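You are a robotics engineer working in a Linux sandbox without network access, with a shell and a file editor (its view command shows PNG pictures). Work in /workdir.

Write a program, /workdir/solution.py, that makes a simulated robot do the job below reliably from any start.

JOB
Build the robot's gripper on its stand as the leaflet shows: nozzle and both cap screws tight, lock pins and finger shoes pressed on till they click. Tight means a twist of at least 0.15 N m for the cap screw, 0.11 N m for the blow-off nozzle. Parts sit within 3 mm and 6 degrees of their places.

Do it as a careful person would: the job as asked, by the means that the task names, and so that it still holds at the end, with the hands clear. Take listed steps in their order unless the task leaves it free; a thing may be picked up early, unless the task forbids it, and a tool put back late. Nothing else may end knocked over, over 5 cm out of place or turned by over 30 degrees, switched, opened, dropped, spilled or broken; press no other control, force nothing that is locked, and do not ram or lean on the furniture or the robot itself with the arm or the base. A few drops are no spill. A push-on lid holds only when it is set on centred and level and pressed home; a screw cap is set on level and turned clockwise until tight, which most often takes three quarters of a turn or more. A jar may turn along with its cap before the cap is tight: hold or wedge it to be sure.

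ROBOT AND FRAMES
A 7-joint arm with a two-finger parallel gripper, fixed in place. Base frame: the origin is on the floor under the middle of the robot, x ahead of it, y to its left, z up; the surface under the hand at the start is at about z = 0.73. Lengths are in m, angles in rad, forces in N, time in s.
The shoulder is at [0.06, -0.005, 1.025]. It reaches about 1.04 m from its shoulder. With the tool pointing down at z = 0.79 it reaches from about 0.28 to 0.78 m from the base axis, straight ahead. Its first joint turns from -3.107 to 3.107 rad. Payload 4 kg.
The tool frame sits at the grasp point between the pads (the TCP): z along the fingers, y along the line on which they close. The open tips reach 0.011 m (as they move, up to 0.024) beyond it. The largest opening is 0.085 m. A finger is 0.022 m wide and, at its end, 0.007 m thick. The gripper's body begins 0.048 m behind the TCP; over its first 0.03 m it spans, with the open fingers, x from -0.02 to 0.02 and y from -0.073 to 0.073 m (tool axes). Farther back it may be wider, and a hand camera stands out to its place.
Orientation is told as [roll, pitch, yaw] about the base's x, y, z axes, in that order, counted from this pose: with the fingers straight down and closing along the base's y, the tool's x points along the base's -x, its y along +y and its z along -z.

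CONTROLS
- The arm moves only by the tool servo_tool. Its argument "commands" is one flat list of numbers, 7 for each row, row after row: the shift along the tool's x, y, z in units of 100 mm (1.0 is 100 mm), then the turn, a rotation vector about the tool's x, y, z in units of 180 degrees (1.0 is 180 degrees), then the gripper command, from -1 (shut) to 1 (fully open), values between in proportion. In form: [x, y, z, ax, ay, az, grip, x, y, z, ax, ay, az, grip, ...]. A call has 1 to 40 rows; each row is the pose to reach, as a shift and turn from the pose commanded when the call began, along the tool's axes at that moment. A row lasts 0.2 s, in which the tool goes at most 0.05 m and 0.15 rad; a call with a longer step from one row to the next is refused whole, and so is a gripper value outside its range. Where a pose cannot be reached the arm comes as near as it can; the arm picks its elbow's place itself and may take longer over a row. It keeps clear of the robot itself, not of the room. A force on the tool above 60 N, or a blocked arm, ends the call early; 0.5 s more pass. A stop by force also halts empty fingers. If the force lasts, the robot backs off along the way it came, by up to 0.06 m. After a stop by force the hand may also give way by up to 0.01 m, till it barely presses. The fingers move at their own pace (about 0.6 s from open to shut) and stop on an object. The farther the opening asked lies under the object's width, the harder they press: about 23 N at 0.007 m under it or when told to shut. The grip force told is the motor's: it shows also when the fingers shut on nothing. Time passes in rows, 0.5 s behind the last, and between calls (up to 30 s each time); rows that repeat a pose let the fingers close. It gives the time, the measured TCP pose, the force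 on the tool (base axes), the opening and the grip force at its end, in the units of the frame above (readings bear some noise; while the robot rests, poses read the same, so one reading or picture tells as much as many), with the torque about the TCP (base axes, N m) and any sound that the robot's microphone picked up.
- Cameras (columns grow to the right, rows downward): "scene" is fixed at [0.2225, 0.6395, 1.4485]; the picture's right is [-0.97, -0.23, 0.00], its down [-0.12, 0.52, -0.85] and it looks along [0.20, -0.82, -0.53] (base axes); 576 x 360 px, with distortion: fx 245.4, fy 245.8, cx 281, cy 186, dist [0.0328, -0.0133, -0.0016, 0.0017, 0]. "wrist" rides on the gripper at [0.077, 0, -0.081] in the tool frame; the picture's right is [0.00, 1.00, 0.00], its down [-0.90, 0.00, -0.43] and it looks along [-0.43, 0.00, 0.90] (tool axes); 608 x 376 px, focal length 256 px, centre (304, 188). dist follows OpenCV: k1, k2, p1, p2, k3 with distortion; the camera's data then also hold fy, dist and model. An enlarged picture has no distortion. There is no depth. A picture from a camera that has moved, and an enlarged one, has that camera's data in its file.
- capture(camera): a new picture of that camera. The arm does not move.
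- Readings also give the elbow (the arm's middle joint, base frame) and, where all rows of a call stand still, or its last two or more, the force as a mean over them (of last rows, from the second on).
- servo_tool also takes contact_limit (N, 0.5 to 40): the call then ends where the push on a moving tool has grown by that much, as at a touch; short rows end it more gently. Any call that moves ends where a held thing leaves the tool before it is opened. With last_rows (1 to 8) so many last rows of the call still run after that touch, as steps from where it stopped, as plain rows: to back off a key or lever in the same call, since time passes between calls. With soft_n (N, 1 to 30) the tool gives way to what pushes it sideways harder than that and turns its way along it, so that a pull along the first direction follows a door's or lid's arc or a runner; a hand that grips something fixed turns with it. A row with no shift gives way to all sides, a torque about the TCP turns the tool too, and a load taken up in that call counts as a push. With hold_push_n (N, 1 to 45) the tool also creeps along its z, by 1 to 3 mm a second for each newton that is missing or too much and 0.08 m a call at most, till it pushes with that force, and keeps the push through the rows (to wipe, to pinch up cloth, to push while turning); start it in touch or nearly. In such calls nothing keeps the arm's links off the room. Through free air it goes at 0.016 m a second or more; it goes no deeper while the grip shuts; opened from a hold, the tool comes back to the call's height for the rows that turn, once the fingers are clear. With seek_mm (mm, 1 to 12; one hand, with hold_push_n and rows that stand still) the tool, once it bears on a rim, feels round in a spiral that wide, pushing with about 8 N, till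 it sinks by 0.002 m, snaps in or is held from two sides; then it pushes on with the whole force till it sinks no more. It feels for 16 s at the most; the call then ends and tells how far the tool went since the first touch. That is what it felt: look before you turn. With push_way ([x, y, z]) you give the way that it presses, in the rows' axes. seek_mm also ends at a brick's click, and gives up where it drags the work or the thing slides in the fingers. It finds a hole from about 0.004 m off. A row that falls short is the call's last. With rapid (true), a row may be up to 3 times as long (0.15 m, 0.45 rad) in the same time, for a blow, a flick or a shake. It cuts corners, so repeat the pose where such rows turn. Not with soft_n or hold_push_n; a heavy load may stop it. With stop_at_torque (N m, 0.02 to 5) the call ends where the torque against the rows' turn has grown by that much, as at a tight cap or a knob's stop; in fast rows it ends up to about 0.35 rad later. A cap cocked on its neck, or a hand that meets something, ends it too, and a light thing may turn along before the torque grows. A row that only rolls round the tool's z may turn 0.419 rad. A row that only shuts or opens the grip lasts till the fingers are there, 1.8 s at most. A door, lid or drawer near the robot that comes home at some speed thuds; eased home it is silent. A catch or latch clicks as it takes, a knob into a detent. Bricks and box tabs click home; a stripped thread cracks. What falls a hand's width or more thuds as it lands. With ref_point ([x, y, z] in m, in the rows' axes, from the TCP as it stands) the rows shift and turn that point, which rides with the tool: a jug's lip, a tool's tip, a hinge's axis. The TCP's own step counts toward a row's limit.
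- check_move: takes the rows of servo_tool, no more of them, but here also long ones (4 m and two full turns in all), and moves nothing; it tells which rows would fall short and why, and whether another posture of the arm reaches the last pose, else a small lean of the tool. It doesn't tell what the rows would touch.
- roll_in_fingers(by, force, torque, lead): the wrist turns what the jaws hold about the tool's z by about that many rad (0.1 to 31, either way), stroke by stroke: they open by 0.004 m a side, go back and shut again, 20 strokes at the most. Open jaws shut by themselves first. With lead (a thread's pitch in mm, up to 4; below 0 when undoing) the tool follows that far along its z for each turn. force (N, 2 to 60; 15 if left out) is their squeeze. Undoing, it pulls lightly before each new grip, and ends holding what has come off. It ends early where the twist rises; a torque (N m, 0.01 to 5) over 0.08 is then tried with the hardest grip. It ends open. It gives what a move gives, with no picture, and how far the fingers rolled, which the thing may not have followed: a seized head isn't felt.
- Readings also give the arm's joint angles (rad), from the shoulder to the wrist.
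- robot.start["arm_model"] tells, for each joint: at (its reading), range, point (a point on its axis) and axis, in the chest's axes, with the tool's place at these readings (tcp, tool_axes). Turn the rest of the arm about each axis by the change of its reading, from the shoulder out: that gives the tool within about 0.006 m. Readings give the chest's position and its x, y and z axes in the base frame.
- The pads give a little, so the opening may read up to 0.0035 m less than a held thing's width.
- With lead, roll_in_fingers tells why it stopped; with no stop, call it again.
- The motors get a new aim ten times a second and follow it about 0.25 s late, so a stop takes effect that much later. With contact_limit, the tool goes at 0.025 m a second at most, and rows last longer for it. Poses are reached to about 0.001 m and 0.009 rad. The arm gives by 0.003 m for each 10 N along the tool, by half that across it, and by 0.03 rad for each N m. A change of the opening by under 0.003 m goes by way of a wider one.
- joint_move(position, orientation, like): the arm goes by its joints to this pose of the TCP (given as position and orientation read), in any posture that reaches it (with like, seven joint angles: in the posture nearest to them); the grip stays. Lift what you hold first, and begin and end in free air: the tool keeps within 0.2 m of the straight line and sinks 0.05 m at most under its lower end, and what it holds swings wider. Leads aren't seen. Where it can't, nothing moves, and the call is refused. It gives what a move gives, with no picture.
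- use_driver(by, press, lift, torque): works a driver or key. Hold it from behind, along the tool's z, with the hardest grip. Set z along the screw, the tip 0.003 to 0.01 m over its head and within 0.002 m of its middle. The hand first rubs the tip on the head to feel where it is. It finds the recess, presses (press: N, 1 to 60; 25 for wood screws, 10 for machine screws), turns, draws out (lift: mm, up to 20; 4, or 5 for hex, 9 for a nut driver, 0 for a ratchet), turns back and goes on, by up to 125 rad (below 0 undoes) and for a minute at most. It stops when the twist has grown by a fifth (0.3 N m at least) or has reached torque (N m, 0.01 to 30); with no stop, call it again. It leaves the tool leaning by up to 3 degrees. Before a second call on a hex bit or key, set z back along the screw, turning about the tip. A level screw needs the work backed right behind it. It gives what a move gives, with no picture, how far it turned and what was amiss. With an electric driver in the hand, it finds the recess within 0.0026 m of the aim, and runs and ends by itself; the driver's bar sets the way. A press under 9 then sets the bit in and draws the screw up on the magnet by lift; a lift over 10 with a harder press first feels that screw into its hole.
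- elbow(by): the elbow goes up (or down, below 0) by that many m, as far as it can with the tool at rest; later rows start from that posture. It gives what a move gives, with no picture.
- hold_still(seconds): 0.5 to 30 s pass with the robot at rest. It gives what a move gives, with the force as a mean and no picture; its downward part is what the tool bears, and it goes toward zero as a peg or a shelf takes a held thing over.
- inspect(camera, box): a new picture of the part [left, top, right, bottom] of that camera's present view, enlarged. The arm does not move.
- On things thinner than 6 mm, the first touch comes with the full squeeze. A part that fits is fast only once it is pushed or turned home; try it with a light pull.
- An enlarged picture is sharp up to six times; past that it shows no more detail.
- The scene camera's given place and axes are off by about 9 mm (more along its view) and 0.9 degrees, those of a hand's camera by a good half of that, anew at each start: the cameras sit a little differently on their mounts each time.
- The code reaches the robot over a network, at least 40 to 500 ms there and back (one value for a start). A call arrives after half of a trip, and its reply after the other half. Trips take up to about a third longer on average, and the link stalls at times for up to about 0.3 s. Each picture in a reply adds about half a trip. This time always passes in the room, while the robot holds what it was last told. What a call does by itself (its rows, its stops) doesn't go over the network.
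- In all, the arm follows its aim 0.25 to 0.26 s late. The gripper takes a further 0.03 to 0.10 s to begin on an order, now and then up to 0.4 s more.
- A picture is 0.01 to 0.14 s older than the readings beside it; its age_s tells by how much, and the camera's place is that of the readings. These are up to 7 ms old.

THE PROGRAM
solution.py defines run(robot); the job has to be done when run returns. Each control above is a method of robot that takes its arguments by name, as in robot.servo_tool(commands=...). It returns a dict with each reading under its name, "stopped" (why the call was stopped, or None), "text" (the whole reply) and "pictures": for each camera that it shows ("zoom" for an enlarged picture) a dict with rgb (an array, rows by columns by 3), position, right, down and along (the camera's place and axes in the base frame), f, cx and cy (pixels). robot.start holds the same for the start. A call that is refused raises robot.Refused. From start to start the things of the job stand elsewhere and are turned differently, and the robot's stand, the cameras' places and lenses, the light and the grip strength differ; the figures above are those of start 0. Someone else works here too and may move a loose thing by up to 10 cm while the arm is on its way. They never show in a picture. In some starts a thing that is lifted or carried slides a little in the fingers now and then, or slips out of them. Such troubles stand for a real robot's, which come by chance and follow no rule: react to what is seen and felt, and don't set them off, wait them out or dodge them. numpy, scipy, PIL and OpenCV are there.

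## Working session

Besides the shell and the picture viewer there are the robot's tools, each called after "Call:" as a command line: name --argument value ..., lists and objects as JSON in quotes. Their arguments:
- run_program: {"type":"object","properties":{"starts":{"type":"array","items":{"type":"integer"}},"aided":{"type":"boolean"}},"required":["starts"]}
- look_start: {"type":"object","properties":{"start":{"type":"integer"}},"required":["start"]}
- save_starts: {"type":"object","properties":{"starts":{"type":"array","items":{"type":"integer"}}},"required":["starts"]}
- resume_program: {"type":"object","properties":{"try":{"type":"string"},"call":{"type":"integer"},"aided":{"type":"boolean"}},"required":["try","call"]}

Start 0 reads:
time: 0.0
position: [0.5063, -0.1971, 1.0465]
orientation: [-0.002, 0.0, 0.0]
contact_force: [-0.5, -0.2, 0.3]
wrist_torque: [-0.05, 0.0, 0.02]
gripper_width: 0.085
grip_force: 0.1
joint angles: [-0.023, 0.475, 0.656, 1.314, -0.284, 1.443, -2.482]
elbow: [0.2535, -0.0123, 1.3957]
chest position: [0.0001, -0.0001, 1.0246]
chest axes: [[1.0, 0.0, 0.0], [0.0, 1.0, 0.0], [0.0, 0.0, 1.0]]
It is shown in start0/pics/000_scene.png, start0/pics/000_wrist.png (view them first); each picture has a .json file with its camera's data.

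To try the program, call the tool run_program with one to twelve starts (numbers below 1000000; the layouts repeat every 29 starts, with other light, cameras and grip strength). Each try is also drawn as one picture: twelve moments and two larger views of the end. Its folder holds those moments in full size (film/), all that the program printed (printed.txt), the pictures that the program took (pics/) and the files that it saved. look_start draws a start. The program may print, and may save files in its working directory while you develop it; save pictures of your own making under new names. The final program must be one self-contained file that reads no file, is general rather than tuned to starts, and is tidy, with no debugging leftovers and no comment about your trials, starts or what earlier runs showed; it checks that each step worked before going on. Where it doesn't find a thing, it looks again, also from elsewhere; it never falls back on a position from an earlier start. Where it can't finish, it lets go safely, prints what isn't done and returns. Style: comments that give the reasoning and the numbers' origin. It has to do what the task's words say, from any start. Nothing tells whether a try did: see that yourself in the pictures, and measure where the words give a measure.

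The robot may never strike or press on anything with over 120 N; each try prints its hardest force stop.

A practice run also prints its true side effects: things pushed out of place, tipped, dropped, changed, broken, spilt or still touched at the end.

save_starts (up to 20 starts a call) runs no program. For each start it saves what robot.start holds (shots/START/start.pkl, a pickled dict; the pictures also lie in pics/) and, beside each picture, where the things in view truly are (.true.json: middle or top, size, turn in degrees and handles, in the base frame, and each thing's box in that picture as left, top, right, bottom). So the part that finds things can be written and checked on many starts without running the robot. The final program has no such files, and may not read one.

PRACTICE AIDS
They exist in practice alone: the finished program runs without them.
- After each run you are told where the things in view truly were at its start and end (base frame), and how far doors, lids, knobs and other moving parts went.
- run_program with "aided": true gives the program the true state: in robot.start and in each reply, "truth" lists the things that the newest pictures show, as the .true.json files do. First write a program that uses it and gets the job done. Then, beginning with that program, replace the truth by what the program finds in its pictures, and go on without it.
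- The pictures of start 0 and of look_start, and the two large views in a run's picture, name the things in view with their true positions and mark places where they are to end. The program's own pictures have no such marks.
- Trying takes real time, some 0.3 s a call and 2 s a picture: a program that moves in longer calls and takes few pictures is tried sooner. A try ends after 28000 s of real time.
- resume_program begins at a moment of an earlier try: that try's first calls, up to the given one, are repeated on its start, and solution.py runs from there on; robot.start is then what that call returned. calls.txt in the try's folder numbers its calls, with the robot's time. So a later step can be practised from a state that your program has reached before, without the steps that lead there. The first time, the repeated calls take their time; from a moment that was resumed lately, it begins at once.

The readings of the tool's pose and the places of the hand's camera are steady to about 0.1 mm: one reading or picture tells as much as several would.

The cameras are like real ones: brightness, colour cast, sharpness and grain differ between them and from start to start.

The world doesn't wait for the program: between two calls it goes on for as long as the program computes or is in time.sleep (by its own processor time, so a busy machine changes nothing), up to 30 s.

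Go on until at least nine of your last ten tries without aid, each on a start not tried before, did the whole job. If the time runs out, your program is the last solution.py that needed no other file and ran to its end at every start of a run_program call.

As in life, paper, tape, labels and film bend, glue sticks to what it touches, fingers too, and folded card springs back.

```bash
cd /workdir; ls -laR . | head -50; cat start0/pics/*.json; nproc; free -g; python3 -c "import cv2, scipy, numpy; print(cv2.__version__, scipy.__version__, numpy.__version__)"
```

```text
.:
total 16
drwxr-xr-x  4 agent agent 4096 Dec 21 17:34 .
drwxr-xr-x 22 root  root  4096 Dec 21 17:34 ..
drwxr-xr-x  2 agent agent 4096 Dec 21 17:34 pics
drwxr-xr-x  3 agent agent 4096 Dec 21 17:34 start0

./pics:
total 8
drwxr-xr-x 2 agent agent 4096 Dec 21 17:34 .
drwxr-xr-x 4 agent agent 4096 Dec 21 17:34 ..

./start0:
total 12
drwxr-xr-x 3 agent agent 4096 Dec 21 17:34 .
drwxr-xr-x 4 agent agent 4096 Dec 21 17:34 ..
drwxr-xr-x 2 agent agent 4096 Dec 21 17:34 pics

./start0/pics:
total 580
drwxr-xr-x 2 agent agent   4096 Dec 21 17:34 .
drwxr-xr-x 3 agent agent   4096 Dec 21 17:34 ..
-rw-r--r-- 1 agent agent    278 Jan  1  1970 000_scene.json
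-rw-r--r-- 1 agent agent 267323 Jan  1  1970 000_scene.png
-rw-r--r-- 1 agent agent    196 Jan  1  1970 000_wrist.json
-rw-r--r-- 1 agent agent 307001 Jan  1  1970 000_wrist.png
{"position": [0.2225, 0.6395, 1.4485], "right": [-0.9731, -0.2303, 0.0], "down": [-0.1224, 0.5172, -0.8471], "along": [0.1951, -0.8243, -0.5314], "f": 245.4, "cx": 281.0, "cy": 186.0, "fy": 245.8, "dist": [0.0328, -0.0133, -0.0016, 0.0017, 0], "model": "radial", "age_s": 0.098}{"position": [0.43, -0.1968, 1.1279], "right": [-0.0005, 1.0, -0.0017], "down": [0.9028, 0.0013, 0.4303], "along": [0.4303, -0.0013, -0.9028], "f": 256.5, "cx": 304.0, "cy": 188.0, "age_s": 0.038}2
               total        used        free      shared  buff/cache   available
Mem:               3           0           3           0           0           3
Swap:              0           0           0
4.12.0 1.16.1 2.3.5
```

View /workdir/start0/pics/000_scene.png

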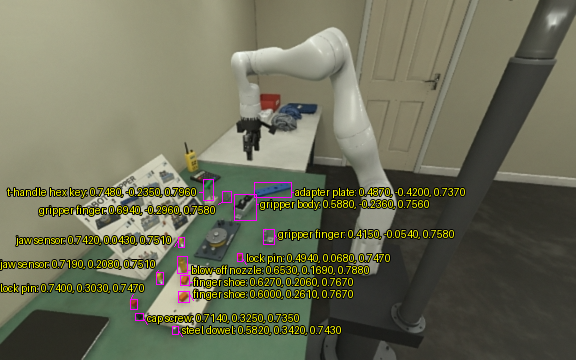

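View /workdir/start0/pics/000_wrist.png

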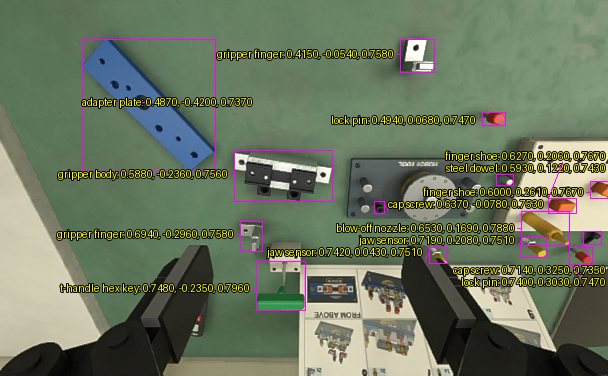

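Call:
save_starts --starts '[0,1,2,3,4,5,6,7,8,9,10,11,12,13,14,15,16,17,18,19]'

```text
shots/0: start.pkl, pics/000_scene.true.json, pics/000_wrist.true.json
shots/1: start.pkl, pics/000_scene.true.json, pics/000_wrist.true.json
shots/2: start.pkl, pics/000_scene.true.json, pics/000_wrist.true.json
shots/3: start.pkl, pics/000_scene.true.json, pics/000_wrist.true.json
shots/4: start.pkl, pics/000_scene.true.json, pics/000_wrist.true.json
shots/5: start.pkl, pics/000_scene.true.json, pics/000_wrist.true.json
shots/6: start.pkl, pics/000_scene.true.json, pics/000_wrist.true.json
shots/7: start.pkl, pics/000_scene.true.json, pics/000_wrist.true.json
shots/8: start.pkl, pics/000_scene.true.json, pics/000_wrist.true.json
shots/9: start.pkl, pics/000_scene.true.json, pics/000_wrist.true.json
shots/10: start.pkl, pics/000_scene.true.json, pics/000_wrist.true.json
shots/11: start.pkl, pics/000_scene.true.json, pics/000_wrist.true.json
shots/12: start.pkl, pics/000_scene.true.json, pics/000_wrist.true.json
shots/13: start.pkl, pics/000_scene.true.json, pics/000_wrist.true.json
shots/14: start.pkl, pics/000_scene.true.json, pics/000_wrist.true.json
shots/15: start.pkl, pics/000_scene.true.json, pics/000_wrist.true.json
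shots/16: start.pkl, pics/000_scene.true.json, pics/000_wrist.true.json
shots/17: start.pkl, pics/000_scene.true.json, pics/000_wrist.true.json
shots/18: start.pkl, pics/000_scene.true.json, pics/000_wrist.true.json
shots/19: start.pkl, pics/000_scene.true.json, pics/000_wrist.true.json
```

Call:
look_start --start 1

```text
time: 0.0
position: [0.4339, -0.1514, 1.0813]
orientation: [0.0, 0.0, 0.0]
contact_force: [0.1, -0.4, 0.2]
wrist_torque: [-0.02, 0.0, -0.01]
gripper_width: 0.0852
grip_force: 0.0
joint angles: [-0.035, 0.225, 0.456, 1.504, -0.099, 1.435, -2.648]
elbow: [0.1537, -0.0093, 1.4361]
chest position: [0.0001, -0.0002, 1.0248]
chest axes: [[1.0, 0.0, 0.0], [0.0, 1.0, 0.0], [0.0, 0.0, 1.0]]
pictures: runs/002_start1/pics/000_scene.png, runs/002_start1/pics/000_wrist.png
```

```bash
cd /workdir; cat shots/0/pics/000_scene.true.json; echo; echo; cat shots/0/pics/000_wrist.true.json; echo; python3 -c "
import pickle
d=pickle.load(open('shots/0/start.pkl','rb'))
for k,v in d.items():
    if k=='pictures':
        for c,p in v.items(): print(c,{a:(b if a!='rgb' else b.shape) for a,b in p.items()})
    else: print(k,':',v)
"; ls -R runs | head
```

```text
{"time_s": 0.0, "things": [{"name": "adapter plate", "centre": [0.487, -0.42, 0.737], "size": [0.193, 0.054, 0.014], "yaw": 37.0, "tilt": 0, "foot_top_z": [0.73, 0.744], "box": [254, 182, 291, 197]}, {"name": "gripper body", "centre": [0.588, -0.236, 0.756], "size": [0.156, 0.066, 0.053], "yaw": 81.0, "tilt": 0, "foot_top_z": [0.73, 0.783], "box": [234, 194, 256, 220]}, {"name": "steel dowel", "centre": [0.593, 0.122, 0.743], "size": [0.01, 0.01, 0.026], "yaw": 72.0, "tilt": 0, "foot_top_z": [0.73, 0.756]}, {"name": "jaw sensor", "centre": [0.719, 0.208, 0.751], "size": [0.016, 0.018, 0.043], "yaw": -109.0, "tilt":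 0, "foot_top_z": [0.73, 0.773], "box": [156, 272, 163, 284]}, {"name": "gripper finger", "centre": [0.415, -0.054, 0.758], "size": [0.038, 0.024, 0.056], "yaw": 178.0, "tilt": 0, "foot_top_z": [0.73, 0.786], "box": [263, 229, 274, 244]}, {"name": "steel dowel", "centre": [0.582, 0.342, 0.743], "size": [0.01, 0.01, 0.026], "yaw": 19.0, "tilt": 0, "foot_top_z": [0.73, 0.756], "box": [172, 326, 178, 334]}, {"name": "jaw sensor", "centre": [0.742, 0.043, 0.751], "size": [0.016, 0.018, 0.043], "yaw": 175.0, "tilt": 0, "foot_top_z": [0.73, 0.773], "box": [178, 237, 184, 247]}, {"name": "gripper finger", "centre": [0.694, -0.296, 0.758], "size": [0.038, 0.024, 0.056], "yaw": -95.0, "tilt": 0, "foot_top_z": [0.73, 0.786], "box": [222, 191, 231, 202]}, {"name": "cap screw", "centre": [0.714, 0.325, 0.735], "size": [0.013, 0.013, 0.026], "yaw": -142.0, "tilt": 79, "foot_top_z": [0.725, 0.746], "box": [135, 313, 143, 320]}, {"name": "lock pin", "centre": [0.74, 0.303, 0.747], "size": [0.016, 0.016, 0.035], "yaw": 100.0, "tilt": 0, "foot_top_z": [0.73, 0.765], "box": [130, 299, 137, 309]}, {"name": "finger shoe", "centre": [0.6, 0.261, 0.767], "size": [0.016, 0.024, 0.019], "yaw": -24.0, "tilt": 0, "foot_top_z": [0.758, 0.777], "box": [178, 291, 189, 302]}, {"name": "cap screw", "centre": [0.637, -0.078, 0.753], "size": [0.013, 0.013, 0.026], "yaw": 95.0, "tilt": 0, "foot_top_z": [0.74, 0.766]}, {"name": "lock pin", "centre": [0.494, 0.068, 0.747], "size": [0.016, 0.016, 0.035], "yaw": 143.0, "tilt": 0, "foot_top_z": [0.73, 0.765], "box": [237, 253, 242, 261]}, {"name": "finger shoe", "centre": [0.627, 0.206, 0.767], "size": [0.016, 0.024, 0.019], "yaw": -177.0, "tilt": 0, "foot_top_z": [0.758, 0.777], "box": [180, 275, 189, 285]}, {"name": "blow-off nozzle", "centre": [0.653, 0.169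, 0.788], "size": [0.02, 0.02, 0.083], "yaw": -90.0, "tilt": 0, "foot_top_z": [0.747, 0.83], "box": [177, 256, 187, 273]}, {"name": "t-handle hex key", "centre": [0.748, -0.235, 0.796], "size": [0.072, 0.018, 0.124], "yaw": -90.0, "tilt": 0, "foot_top_z": [0.734, 0.858], "box": [203, 179, 213, 200]}]}

{"time_s": 0.0, "things": [{"name": "adapter plate", "centre": [0.487, -0.42, 0.737], "size": [0.193, 0.054, 0.014], "yaw": 37.0, "tilt": 0, "foot_top_z": [0.73, 0.744], "box": [82, 39, 215, 171]}, {"name": "gripper body", "centre": [0.588, -0.236, 0.756], "size": [0.156, 0.066, 0.053], "yaw": 81.0, "tilt": 0, "foot_top_z": [0.73, 0.783], "box": [234, 150, 332, 201]}, {"name": "steel dowel", "centre": [0.593, 0.122, 0.743], "size": [0.01, 0.01, 0.026], "yaw": 72.0, "tilt": 0, "foot_top_z": [0.73, 0.756], "box": [496, 174, 513, 185]}, {"name": "jaw sensor", "centre": [0.719, 0.208, 0.751], "size": [0.016, 0.018, 0.043], "yaw": -109.0, "tilt": 0, "foot_top_z": [0.73, 0.773], "box": [521, 237, 546, 257]}, {"name": "gripper finger", "centre": [0.415, -0.054, 0.758], "size": [0.038, 0.024, 0.056], "yaw": 178.0, "tilt": 0, "foot_top_z": [0.73, 0.786], "box": [400, 39, 434, 72]}, {"name": "steel dowel", "centre": [0.582, 0.342, 0.743], "size": [0.01, 0.01, 0.026], "yaw": 19.0, "tilt": 0, "foot_top_z": [0.73, 0.756]}, {"name": "jaw sensor", "centre": [0.742, 0.043, 0.751], "size": [0.016, 0.018, 0.043], "yaw": 175.0, "tilt": 0, "foot_top_z": [0.73, 0.773], "box": [429, 247, 447, 263]}, {"name": "gripper finger", "centre": [0.694, -0.296, 0.758], "size": [0.038, 0.024, 0.056], "yaw": -95.0, "tilt": 0, "foot_top_z": [0.73, 0.786], "box": [240, 221, 262, 251]}, {"name": "cap screw", "centre": [0.714, 0.325, 0.735], "size": [0.013, 0.013, 0.026], "yaw": -142.0, "tilt": 79, "foot_top_z":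 [0.725, 0.746], "box": [583, 231, 601, 244]}, {"name": "lock pin", "centre": [0.74, 0.303, 0.747], "size": [0.016, 0.016, 0.035], "yaw": 100.0, "tilt": 0, "foot_top_z": [0.73, 0.765], "box": [569, 247, 592, 264]}, {"name": "finger shoe", "centre": [0.6, 0.261, 0.767], "size": [0.016, 0.024, 0.019], "yaw": -24.0, "tilt": 0, "foot_top_z": [0.758, 0.777], "box": [590, 181, 608, 198]}, {"name": "cap screw", "centre": [0.637, -0.078, 0.753], "size": [0.013, 0.013, 0.026], "yaw": 95.0, "tilt": 0, "foot_top_z": [0.74, 0.766], "box": [374, 201, 384, 213]}, {"name": "lock pin", "centre": [0.494, 0.068, 0.747], "size": [0.016, 0.016, 0.035], "yaw": 143.0, "tilt": 0, "foot_top_z": [0.73, 0.765], "box": [482, 112, 505, 125]}, {"name": "finger shoe", "centre": [0.627, 0.206, 0.767], "size": [0.016, 0.024, 0.019], "yaw": -177.0, "tilt": 0, "foot_top_z": [0.758, 0.777], "box": [548, 198, 576, 213]}, {"name": "blow-off nozzle", "centre": [0.653, 0.169, 0.788], "size": [0.02, 0.02, 0.083], "yaw": -90.0, "tilt": 0, "foot_top_z": [0.747, 0.83], "box": [521, 211, 569, 245]}, {"name": "t-handle hex key", "centre": [0.748, -0.235, 0.796], "size": [0.072, 0.018, 0.124], "yaw": -90.0, "tilt": 0, "foot_top_z": [0.734, 0.858], "box": [256, 261, 305, 310]}]}
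stopped : None
text : time: 0.0
position: [0.5063, -0.1971, 1.0465]
orientation: [-0.002, 0.0, 0.0]
contact_force: [-0.5, -0.2, 0.3]
wrist_torque: [-0.05, 0.0, 0.02]
gripper_width: 0.085
grip_force: 0.1
joint angles: [-0.023, 0.475, 0.656, 1.314, -0.284, 1.443, -2.482]
elbow: [0.2535, -0.0123, 1.3957]
chest position: [0.0001, -0.0001, 1.0246]
chest axes: [[1.0, 0.0, 0.0], [0.0, 1.0, 0.0], [0.0, 0.0, 1.0]]
time : 0.0
position : [0.5063, -0.1971, 1.0465]
orientation : [-0.002, 0.0, 0.0]
contact_force : [-0.5, -0.2, 0.3]
wrist_torque : [-0.05, 0.0, 0.02]
gripper_width : 0.085
grip_force : 0.1
joint angles : [-0.023, 0.475, 0.656, 1.314, -0.284, 1.443, -2.482]
elbow : [0.2535, -0.0123, 1.3957]
chest position : [0.0001, -0.0001, 1.0246]
chest axes : [[1.0, 0.0, 0.0], [0.0, 1.0, 0.0], [0.0, 0.0, 1.0]]
scene {'position': array([0.2225, 0.6395, 1.4485]), 'right': array([-0.9731, -0.2303,  0.    ]), 'down': array([-0.1224,  0.5172, -0.8471]), 'along': array([ 0.1951, -0.8243, -0.5314]), 'f': 245.4, 'cx': 281.0, 'cy': 186.0, 'fy': 245.8, 'dist': array([ 0.0328, -0.0133, -0.0016,  0.0017,  0.    ]), 'model': 'radial', 'age_s': 0.098, 'rgb': (360, 576, 3)}
wrist {'position': array([ 0.43  , -0.1968,  1.1279]), 'right': array([-5.0e-04,  1.0e+00, -1.7e-03]), 'down': array([0.9028, 0.0013, 0.4303]), 'along': array([ 0.4303, -0.0013, -0.9028]), 'f': 256.5, 'cx': 304.0, 'cy': 188.0, 'age_s': 0.038, 'rgb': (376, 608, 3)}
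arm_model : {'at': [-0.02217, 0.47543, 0.65589, 1.31458, -0.28449, 1.44409, -2.48238], 'range': [[-3.05433, 3.05433], [-2.19911, 2.19911], [-3.05433, 3.05433], [0.03491, 2.53073], [-3.05433, 3.05433], [-2.04204, 2.04204], [-3.05433, 3.05433]], 'point': [[0.06, 0.0, -0.1284], [0.0599, -0.0054, 0.0], [0.156, -0.0139, 0.187], [0.2558, -0.011, 0.3723], [0.4229, -0.1327, 0.3444], [0.5061, -0.1969, 0.3311], [0.5062, -0.197, 0.1636]], 'axis': [[0.0, 0.0, 1.0], [0.0222, 0.9998, 0.0], [-0.4576, 0.0101, -0.8891], [0.5597, 0.7802, -0.2792], [-0.7843, 0.6076, 0.1256], [0.6123, 0.7906, -0.0008], [-0.0001, 0.0011, 1.0]], 'slides': [False, False, False, False, False, False, False], 'tcp': [0.5062, -0.1971, 0.0216], 'tool_axes': [[-1.0, -0.0002, -0.0001], [-0.0002, 1.0, -0.0011], [0.0001, -0.0011, -1.0]]}
runs:
002_start1

runs/002_start1:
pics

runs/002_start1/pics:
000_scene.json
000_scene.png
000_wrist.json
```

View /workdir/runs/002_start1/pics/000_wrist.png

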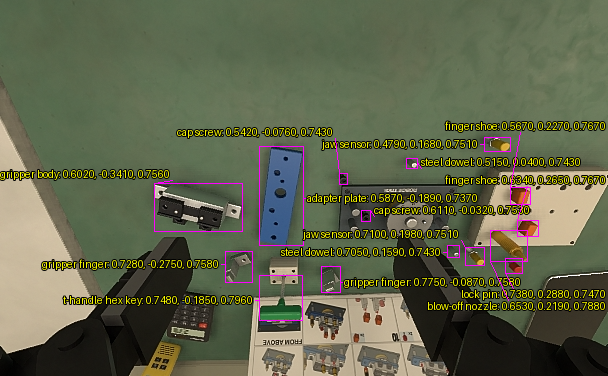

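View /workdir/runs/002_start1/pics/000_scene.png

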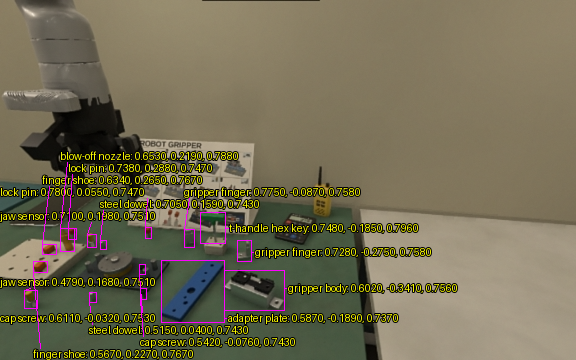

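```bash
cd /workdir; mkdir -p dev; cat > dev/mont.py <<'E'
import pickle,numpy as np,cv2,sys
from PIL import Image
for cam in ['wrist','scene']:
  for b in range(0,20,6):
    ims=[]
    for s in range(b,min(b+6,20)):
        d=pickle.load(open(f'shots/{s}/start.pkl','rb'))
        im=d['pictures'][cam]['rgb'].copy()
        im=cv2.resize(im,(608,376))
        cv2.putText(im,str(s),(5,20),0,0.7,(255,255,0),2)
        ims.append(im)
    while len(ims)<6: ims.append(ims[0]*0)
    Image.fromarray(np.vstack([np.hstack(ims[i:i+2]) for i in (0,2,4)])).save(f'pics/m_{cam}_{b}.png')
for s in range(20):
    d=pickle.load(open(f'shots/{s}/start.pkl','rb'))
    w=d['pictures']['wrist'];c=d['pictures']['scene']
    print(s,d['position'],d['orientation'],d['chest position'] if 'chest position' in d else '',w['rgb'].shape,w['f'],w.get('dist'),c['position'],c['f'],c['rgb'].shape)
E
python3 dev/mont.py
```

```text
0 [0.5063, -0.1971, 1.0465] [-0.002, 0.0, 0.0] [0.0001, -0.0001, 1.0246] (376, 608, 3) 256.5 None [0.2225 0.6395 1.4485] 245.4 (360, 576, 3)
1 [0.4339, -0.1514, 1.0813] [0.0, 0.0, 0.0] [0.0001, -0.0002, 1.0248] (376, 608, 3) 256.5 None [ 0.0614 -0.4982  1.2897] 300.5 (360, 576, 3)
2 [0.5384, -0.0747, 1.0135] [0.0, -0.002, 0.0] [-0.0001, 0.0001, 1.0248] (376, 608, 3) 256.5 None [ 0.052  -0.6405  1.4469] 253.6 (360, 576, 3)
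3 [0.4951, -0.2241, 1.0437] [0.0, 0.0, 0.0] [0.0001, 0.0002, 1.0247] (376, 608, 3) 256.5 None [0.4054 0.6422 1.4467] 302.4 (360, 576, 3)
4 [0.3965, 0.2327, 1.0025] [0.0, 0.0, 0.0] [-0.0, 0.0001, 1.0249] (376, 608, 3) 256.5 None [0.0591 0.6421 1.2908] 259.6 (360, 576, 3)
5 [0.5209, -0.1557, 1.0201] [0.0, -0.002, 0.0] [-0.0001, -0.0002, 1.0249] (376, 608, 3) 256.5 None [0.4033 0.6418 1.4461] 272.4 (360, 576, 3)
6 [0.2375, 0.4071, 1.0688] [0.0, 0.0, 0.0] [0.0, 0.0002, 1.0247] (376, 608, 3) 256.5 None [0.401  0.6405 1.2868] 254.9 (360, 576, 3)
7 [0.494, -0.1098, 1.0531] [0.0, 0.0, 0.0] [-0.0001, 0.0001, 1.0247] (376, 608, 3) 256.5 None [0.4023 0.4919 1.2856] 219.6 (360, 576, 3)
8 [0.518, -0.1212, 1.0376] [0.0, -0.002, 0.0] [-0.0001, -0.0001, 1.0248] (376, 608, 3) 256.5 None [0.2224 0.4923 1.4453] 296.9 (360, 576, 3)
9 [0.3577, 0.289, 1.0337] [0.0, 0.0, 0.0] [0.0, 0.0001, 1.0247] (376, 608, 3) 256.5 None [ 0.2275 -0.4935  1.2872] 253.8 (360, 576, 3)
10 [0.3548, 0.3239, 1.0649] [0.0, 0.0, 0.0] [0.0, -0.0002, 1.0248] (376, 608, 3) 256.5 None [ 0.4063 -0.4937  1.446 ] 202.3 (360, 576, 3)
11 [0.48, -0.2549, 1.0022] [0.0, 0.0, 0.0] [-0.0001, 0.0, 1.025] (376, 608, 3) 256.5 None [0.2218 0.4925 1.445 ] 236.1 (360, 576, 3)
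12 [0.4973, -0.0603, 1.0535] [0.0, 0.0, 0.0] [-0.0001, 0.0001, 1.0249] (376, 608, 3) 256.5 None [ 0.055  -0.4931  1.4457] 255.0 (360, 576, 3)
13 [0.2384, -0.3932, 1.0392] [0.0, 0.0, 0.0] [0.0, -0.0001, 1.0248] (376, 608, 3) 256.5 None [ 0.399  -0.4957  1.2832] 202.3 (360, 576, 3)
14 [0.4785, 0.2572, 1.0672] [0.0, 0.0, 0.0] [-0.0001, -0.0002, 1.0247] (376, 608, 3) 256.5 None [ 0.4052 -0.493   1.2859] 222.6 (360, 576, 3)
15 [0.3051, 0.3323, 1.0051] [0.0, 0.0, 0.0] [-0.0001, -0.0001, 1.0247] (376, 608, 3) 256.5 None [ 0.0569 -0.495   1.4457] 298.5 (360, 576, 3)
16 [0.5257, -0.138, 1.0099] [0.0, 0.0, 0.0] [0.0001, -0.0, 1.0248] (376, 608, 3) 256.5 None [0.0601 0.494  1.2902] 261.1 (360, 576, 3)
17 [0.4878, 0.2001, 1.0216] [0.0, 0.0, 0.0] [-0.0001, -0.0001, 1.0247] (376, 608, 3) 256.5 None [ 0.2274 -0.4945  1.4464] 289.4 (360, 576, 3)
18 [0.3566, -0.2696, 1.0365] [0.0, 0.0, 0.0] [0.0002, -0.0001, 1.0248] (376, 608, 3) 256.5 None [0.2169 0.6411 1.4467] 226.6 (360, 576, 3)
19 [0.4179, 0.1879, 1.0274] [0.0, 0.0, 0.0] [0.0, -0.0001, 1.025] (376, 608, 3) 256.5 None [ 0.2202 -0.6401  1.2871] 246.2 (360, 576, 3)
```

View /workdir/pics/m_wrist_0.png

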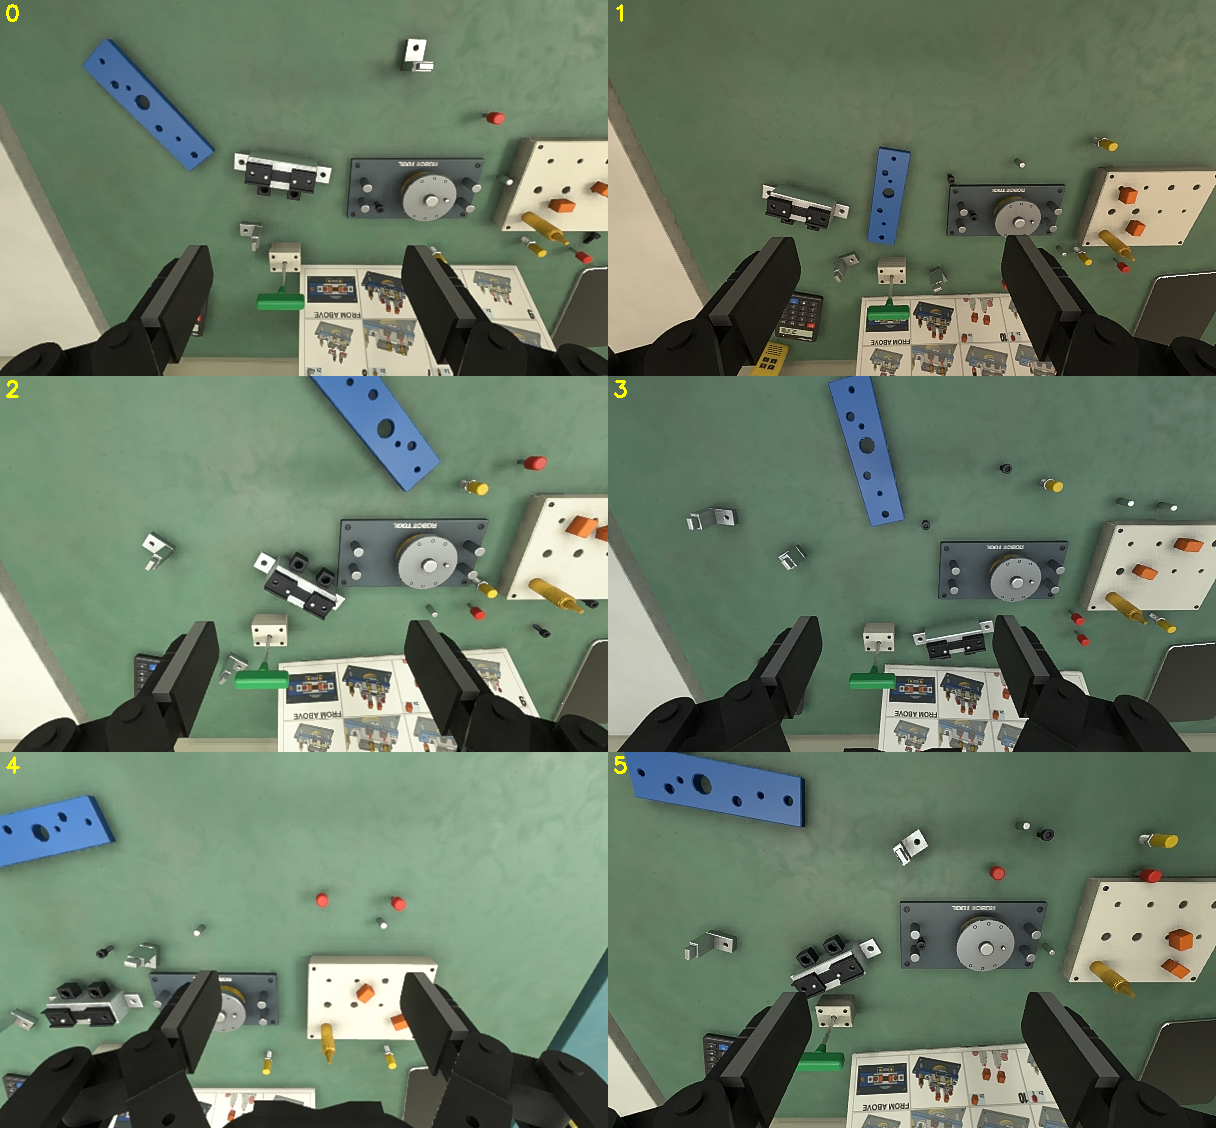

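View /workdir/pics/m_scene_0.png

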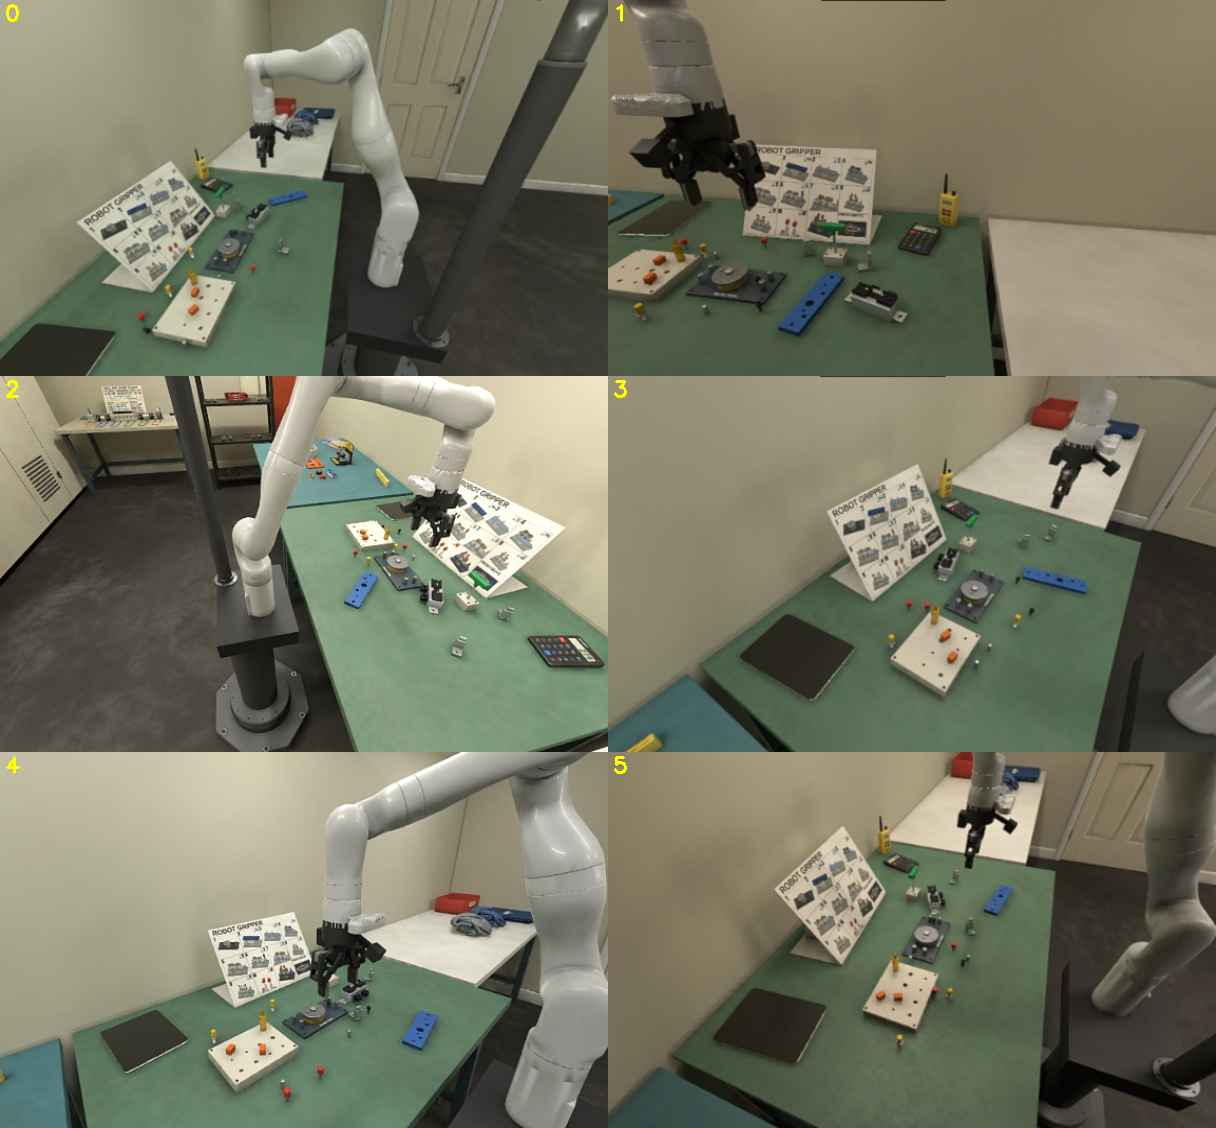

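Call:
save_starts --starts '[20,21,22,23,24,25,26,27,28]'

```text
shots/20: start.pkl, pics/000_scene.true.json, pics/000_wrist.true.json
shots/21: start.pkl, pics/000_scene.true.json, pics/000_wrist.true.json
shots/22: start.pkl, pics/000_scene.true.json, pics/000_wrist.true.json
shots/23: start.pkl, pics/000_scene.true.json, pics/000_wrist.true.json
shots/24: start.pkl, pics/000_scene.true.json, pics/000_wrist.true.json
shots/25: start.pkl, pics/000_scene.true.json, pics/000_wrist.true.json
shots/26: start.pkl, pics/000_scene.true.json, pics/000_wrist.true.json
shots/27: start.pkl, pics/000_scene.true.json, pics/000_wrist.true.json
shots/28: start.pkl, pics/000_scene.true.json, pics/000_wrist.true.json
```

```bash
cd /workdir; cat > dev/base.py <<'E'
import numpy as np, pickle
from scipy.spatial.transform import Rotation as Rot
R0 = np.diag([-1.0, 1.0, -1.0])
def rpy(o): return Rot.from_euler('xyz', o).as_matrix() @ R0
class Arm:
    def __init__(s, robot):
        s.r = robot; s.last = robot.start
        s.p = np.array(s.last['position']); s.R = rpy(s.last['orientation']); s.g = 1.0
    def rows(s, p, R, g, step=0.04, astep=0.14, hold=0):
        d = s.R.T @ (np.asarray(p) - s.p); rv = Rot.from_matrix(s.R.T @ R).as_rotvec()
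        n = max(1, int(np.ceil(max(np.linalg.norm(d)/step, np.linalg.norm(rv)/astep))))
        rows = [list(d*k/n*10)+list(rv*k/n/np.pi)+[g] for k in range(1, n+1)]
        return rows + [rows[-1]]*hold
    def move(s, p, R=None, g=None, step=0.04, hold=0, **kw):
        R = s.R if R is None else R; g = s.g if g is None else g
        rows = s.rows(p, R, g, step, hold=hold)
        r = s.r.servo_tool(commands=[float(x) for row in rows for x in row], **kw)
        s.last = r; s.g = g
        if r['stopped']: s.p = np.array(r['position']); s.R = rpy(r['orientation'])
        else: s.p = np.array(p, float); s.R = R
        return r
E
cat dev/base.py > solution.py; cat >> solution.py <<'E'
def run(robot):
    a = Arm(robot)
    r = a.move([0.62, 0.0, 1.0], rpy([0, -0.5, 0])); print(r['text'], list(r.keys()), r['pictures'].keys())
    r = robot.capture(camera='wrist'); print(r['text'])
    r = a.move([0.70, 0.0, 0.98], rpy([0, -0.5, 0])); print(r['text'])
    r = robot.capture(camera='wrist')
    r = robot.inspect(camera='wrist', box=[100,0,500,250]); print(r['text'], {k:v for k,v in r['pictures']['zoom'].items() if k!='rgb'}, r['pictures']['zoom']['rgb'].shape)
E
```

```text
(no output)
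```

Call:
run_program --starts '[0]'

```text
start 0: the program ran to its end; ended at 4 s after 5 calls; force stops 0; side effects: none; picture: runs/004_start0/film.png
truly, at the start (base frame, m): adapter plate middle [0.487, -0.42, 0.737], turned 37.0 degrees; gripper body middle [0.588, -0.236, 0.756], turned 81.0 degrees; steel dowel middle [0.593, 0.122, 0.743], turned 72.0 degrees; jaw sensor middle [0.719, 0.208, 0.751], turned -109.0 degrees; gripper finger middle [0.415, -0.054, 0.758], turned 178.0 degrees; steel dowel middle [0.582, 0.342, 0.743], turned 19.0 degrees; jaw sensor middle [0.742, 0.043, 0.751], turned 175.0 degrees; gripper finger middle [0.694, -0.296, 0.758], turned -95.0 degrees; cap screw middle [0.714, 0.325, 0.735], turned -142.0 degrees; lock pin middle [0.74, 0.303, 0.747], turned 100.0 degrees; finger shoe middle [0.6, 0.261, 0.767], turned -24.0 degrees; cap screw middle [0.637, -0.078, 0.753], turned 95.0 degrees; lock pin middle [0.494, 0.068, 0.747], turned 143.0 degrees; finger shoe middle [0.627, 0.206, 0.767], turned -177.0 degrees; blow-off nozzle middle [0.653, 0.169, 0.788], turned -90.0 degrees; t-handle hex key middle [0.748, -0.235, 0.796], turned -90.0 degrees
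truly, at the end (base frame, m): adapter plate middle [0.487, -0.42, 0.737], turned 37.0 degrees; gripper body middle [0.588, -0.236, 0.756], turned 81.0 degrees; jaw sensor middle [0.719, 0.208, 0.751], turned -109.0 degrees; gripper finger middle [0.415, -0.054, 0.758], turned 178.0 degrees; steel dowel middle [0.582, 0.342, 0.743], turned 19.0 degrees; jaw sensor middle [0.742, 0.043, 0.751], turned 175.0 degrees; gripper finger middle [0.694, -0.296, 0.758], turned -95.0 degrees; cap screw middle [0.714, 0.325, 0.735], turned -142.0 degrees; lock pin middle [0.74, 0.303, 0.747], turned 100.0 degrees; finger shoe middle [0.6, 0.261, 0.767], turned -24.0 degrees; lock pin middle [0.494, 0.068, 0.747], turned 143.0 degrees; finger shoe middle [0.627, 0.206, 0.767], turned -177.0 degrees; blow-off nozzle middle [0.653, 0.169, 0.788], turned -90.0 degrees; leaflet middle [0.875, 0.002, 0.863], turned -90.0 degrees; t-handle hex key middle [0.748, -0.235, 0.796], turned -90.0 degrees
time: 1.8
position: [0.6196, -0.0002, 1.0003]
orientation: [0.002, -0.497, -0.003]
contact_force: [0.5, 0.3, 0.6]
wrist_torque: [0.08, 0.0, 0.03]
gripper_width: 0.085
grip_force: 0.1
joint angles: [0.421, 0.354, 0.574, 1.758, -0.401, 0.614, -2.793]
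elbow: [0.1975, 0.056, 1.4182]
joints allow a turn about the tool's z of: [0.873, -6.283]
chest position: [0.0001, -0.0001, 1.0246]
chest axes: [[1.0, 0.0001, 0.0], [-0.0001, 1.0, 0.0], [0.0, 0.0, 1.0]] ['stopped', 'text', 'time', 'position', 'orientation', 'contact_force', 'wrist_torque', 'gripper_width', 'grip_force', 'joint angles', 'elbow', "joints allow a turn about the tool's z of", 'chest position', 'chest axes', 'pictures'] dict_keys([])
taken
time: 3.3
position: [0.701, -0.0, 0.9801]
orientation: [0.004, -0.497, -0.002]
contact_force: [-0.4, -0.6, 0.7]
wrist_torque: [0.03, 0.02, 0.03]
gripper_width: 0.085
grip_force: 0.1
joint angles: [0.326, 0.553, 0.529, 1.513, -0.492, 0.681, -2.761]
elbow: [0.2742, 0.0664, 1.3775]
joints allow a turn about the tool's z of: [0.698, -6.283]
chest position: [0.0001, -0.0001, 1.0246]
chest axes: [[1.0, 0.0, 0.0], [0.0, 1.0, 0.0], [0.0, 0.0, 1.0]]
1.50 times; it has an f, cx and cy of its own {'position': array([5.9480e-01, 3.0000e-04, 1.0148e+00]), 'right': array([-4.0e-04,  1.0e+00,  2.7e-03]), 'down': array([ 0.5874, -0.0019,  0.8093]), 'along': array([ 0.8093,  0.002 , -0.5874]), 'f': 385.8, 'cx': 310.0, 'cy': 282.8, 'age_s': 0.02} (376, 608, 3)
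```

```bash
cd /workdir; ls -R runs/004_start0; cat runs/004_start0/calls.txt
```

```text
runs/004_start0:
calls.txt
film
film.png
pics
printed.txt
solution.py

runs/004_start0/film:
00_0s.png
01_0s.png
02_0s.png
03_0s.png
04_0s.png
05_0s.png
06_4s.png
07_4s.png
08_4s.png
09_4s.png
10_4s.png
11_4s.png

runs/004_start0/pics:
000_scene.json
000_scene.png
000_wrist.json
000_wrist.png
002_wrist.json
002_wrist.png
004_wrist.json
004_wrist.png
005_zoom.json
005_zoom.png
1 1.8 s servo_tool
2 1.9 s capture
3 3.3 s servo_tool
4 3.4 s capture
5 3.5 s inspect
```

View /workdir/runs/004_start0/film.png

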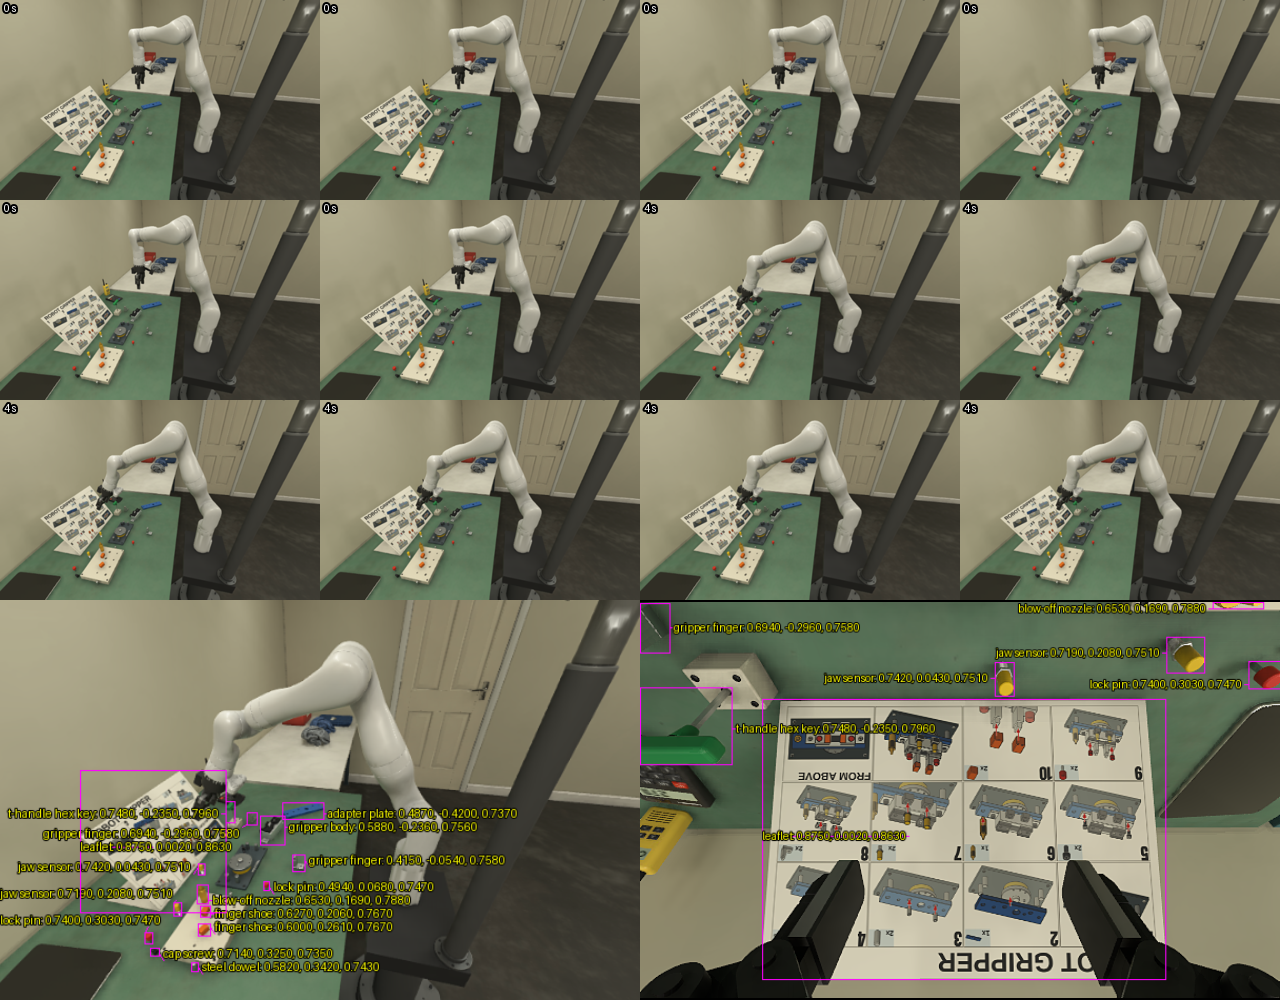

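```bash
cd /workdir; cat dev/base.py > solution.py; cat >> solution.py <<'E'
import cv2
def proj(pic, P):
    d = np.asarray(P) - pic['position']
    return np.array([pic['cx']+pic['f']*d@pic['right']/(d@pic['along']), pic['cy']+pic['f']*d@pic['down']/(d@pic['along'])])
def run(robot):
    a = Arm(robot)
    r = a.move([0.62, 0.0, 1.02], rpy([0, -0.5, 0]))
    r = a.move([0.70, 0.0, 0.98], rpy([0, -0.5, 0]))
    robot.capture(camera='wrist')
    for j,(v0,v1) in enumerate([(95,172),(168,250)]):
        for i,(u0,u1) in enumerate([(115,225),(210,315),(300,405),(385,500)]):
            c=(u0+u1)/2; m=(v0+v1)/2
            r = robot.inspect(camera='wrist', box=[int(c-66),int(m-41),int(c+66),int(m+41)])
    r = a.move([0.72, 0.0, 1.04], rpy([0, -0.8, 0]))
    robot.capture(camera='wrist')
    r = a.move([0.74, 0.0, 1.10], rpy([0, -0.7, 0]))
    robot.capture(camera='wrist')
    for c in (170,260,350,440):
            r = robot.inspect(camera='wrist', box=[int(c-66),int(140-41),int(c+66),int(140+41)])
E
```

```text
(no output)
```

Call:
run_program --starts '[0]'

```text
start 0: the program ran to its end; ended at 8 s after 19 calls; force stops 0; side effects: none; picture: runs/005_start0/film.png
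truly, at the start (base frame, m): adapter plate middle [0.487, -0.42, 0.737], turned 37.0 degrees; gripper body middle [0.588, -0.236, 0.756], turned 81.0 degrees; steel dowel middle [0.593, 0.122, 0.743], turned 72.0 degrees; jaw sensor middle [0.719, 0.208, 0.751], turned -109.0 degrees; gripper finger middle [0.415, -0.054, 0.758], turned 178.0 degrees; steel dowel middle [0.582, 0.342, 0.743], turned 19.0 degrees; jaw sensor middle [0.742, 0.043, 0.751], turned 175.0 degrees; gripper finger middle [0.694, -0.296, 0.758], turned -95.0 degrees; cap screw middle [0.714, 0.325, 0.735], turned -142.0 degrees; lock pin middle [0.74, 0.303, 0.747], turned 100.0 degrees; finger shoe middle [0.6, 0.261, 0.767], turned -24.0 degrees; cap screw middle [0.637, -0.078, 0.753], turned 95.0 degrees; lock pin middle [0.494, 0.068, 0.747], turned 143.0 degrees; finger shoe middle [0.627, 0.206, 0.767], turned -177.0 degrees; blow-off nozzle middle [0.653, 0.169, 0.788], turned -90.0 degrees; t-handle hex key middle [0.748, -0.235, 0.796], turned -90.0 degrees
truly, at the end (base frame, m): adapter plate middle [0.487, -0.42, 0.737], turned 37.0 degrees; gripper body middle [0.588, -0.236, 0.756], turned 81.0 degrees; jaw sensor middle [0.719, 0.208, 0.751], turned -109.0 degrees; gripper finger middle [0.415, -0.054, 0.758], turned 178.0 degrees; steel dowel middle [0.582, 0.342, 0.743], turned 19.0 degrees; jaw sensor middle [0.742, 0.043, 0.751], turned 175.0 degrees; gripper finger middle [0.694, -0.296, 0.758], turned -95.0 degrees; cap screw middle [0.714, 0.325, 0.735], turned -142.0 degrees; lock pin middle [0.74, 0.303, 0.747], turned 100.0 degrees; finger shoe middle [0.6, 0.261, 0.767], turned -24.0 degrees; lock pin middle [0.494, 0.068, 0.747], turned 143.0 degrees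; finger shoe middle [0.627, 0.206, 0.767], turned -177.0 degrees; blow-off nozzle middle [0.653, 0.169, 0.788], turned -90.0 degrees; leaflet middle [0.875, 0.002, 0.863], turned -90.0 degrees; t-handle hex key middle [0.748, -0.235, 0.796], turned -90.0 degrees
```

```bash
cd /workdir; ls runs/005_start0/pics/*.png; cat > dev/tile.py <<'E'
import sys,numpy as np
from PIL import Image, ImageDraw
import argparse,os
ap=argparse.ArgumentParser();ap.add_argument('out');ap.add_argument('files',nargs='+');ap.add_argument('-c',type=int,default=2);ap.add_argument('-r',action='store_true');ap.add_argument('-s',type=float,default=1)
a=ap.parse_args()
ims=[Image.open(f).convert('RGB') for f in a.files]
if a.r: ims=[i.rotate(180) for i in ims]
ims=[i.resize((int(i.width*a.s),int(i.height*a.s)),Image.LANCZOS) for i in ims]
w=max(i.width for i in ims);h=max(i.height for i in ims)
n=len(ims);rows=(n+a.c-1)//a.c
o=Image.new('RGB',(w*a.c,h*rows))
for k,i in enumerate(ims):
    ImageDraw.Draw(i).text((3,3),os.path.basename(a.files[k]),fill=(255,0,255))
    o.paste(i,((k%a.c)*w,(k//a.c)*h))
o.save(a.out)
E
P=runs/005_start0/pics; python3 dev/tile.py pics/l1.png $P/019_zoom.png $P/018_zoom.png $P/017_zoom.png $P/016_zoom.png -r;  python3 dev/tile.py pics/l2.png $P/011_zoom.png $P/010_zoom.png $P/009_zoom.png $P/008_zoom.png -r; python3 dev/tile.py pics/l3.png $P/007_zoom.png $P/006_zoom.png $P/005_zoom.png $P/004_zoom.png -r
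```

```text
runs/005_start0/pics/000_scene.png
runs/005_start0/pics/000_wrist.png
runs/005_start0/pics/003_wrist.png
runs/005_start0/pics/004_zoom.png
runs/005_start0/pics/005_zoom.png
runs/005_start0/pics/006_zoom.png
runs/005_start0/pics/007_zoom.png
runs/005_start0/pics/008_zoom.png
runs/005_start0/pics/009_zoom.png
runs/005_start0/pics/010_zoom.png
runs/005_start0/pics/011_zoom.png
runs/005_start0/pics/014_wrist.png
runs/005_start0/pics/016_wrist.png
runs/005_start0/pics/017_zoom.png
runs/005_start0/pics/018_zoom.png
runs/005_start0/pics/019_zoom.png
runs/005_start0/pics/020_zoom.pngTraceback (most recent call last):
  File "/workdir/dev/tile.py", line 6, in <module>
    ims=[Image.open(f).convert('RGB') for f in a.files]
         ~~~~~~~~~~^^^
    fp = builtins.open(filename, "rb")
FileNotFoundError: [Errno 2] No such file or directory: 'runs/005_start0/pics/016_zoom.png'
```

View /workdir/pics/l1.png

```text
The path /workdir/pics/l1.png does not exist. Please provide a valid path.
```

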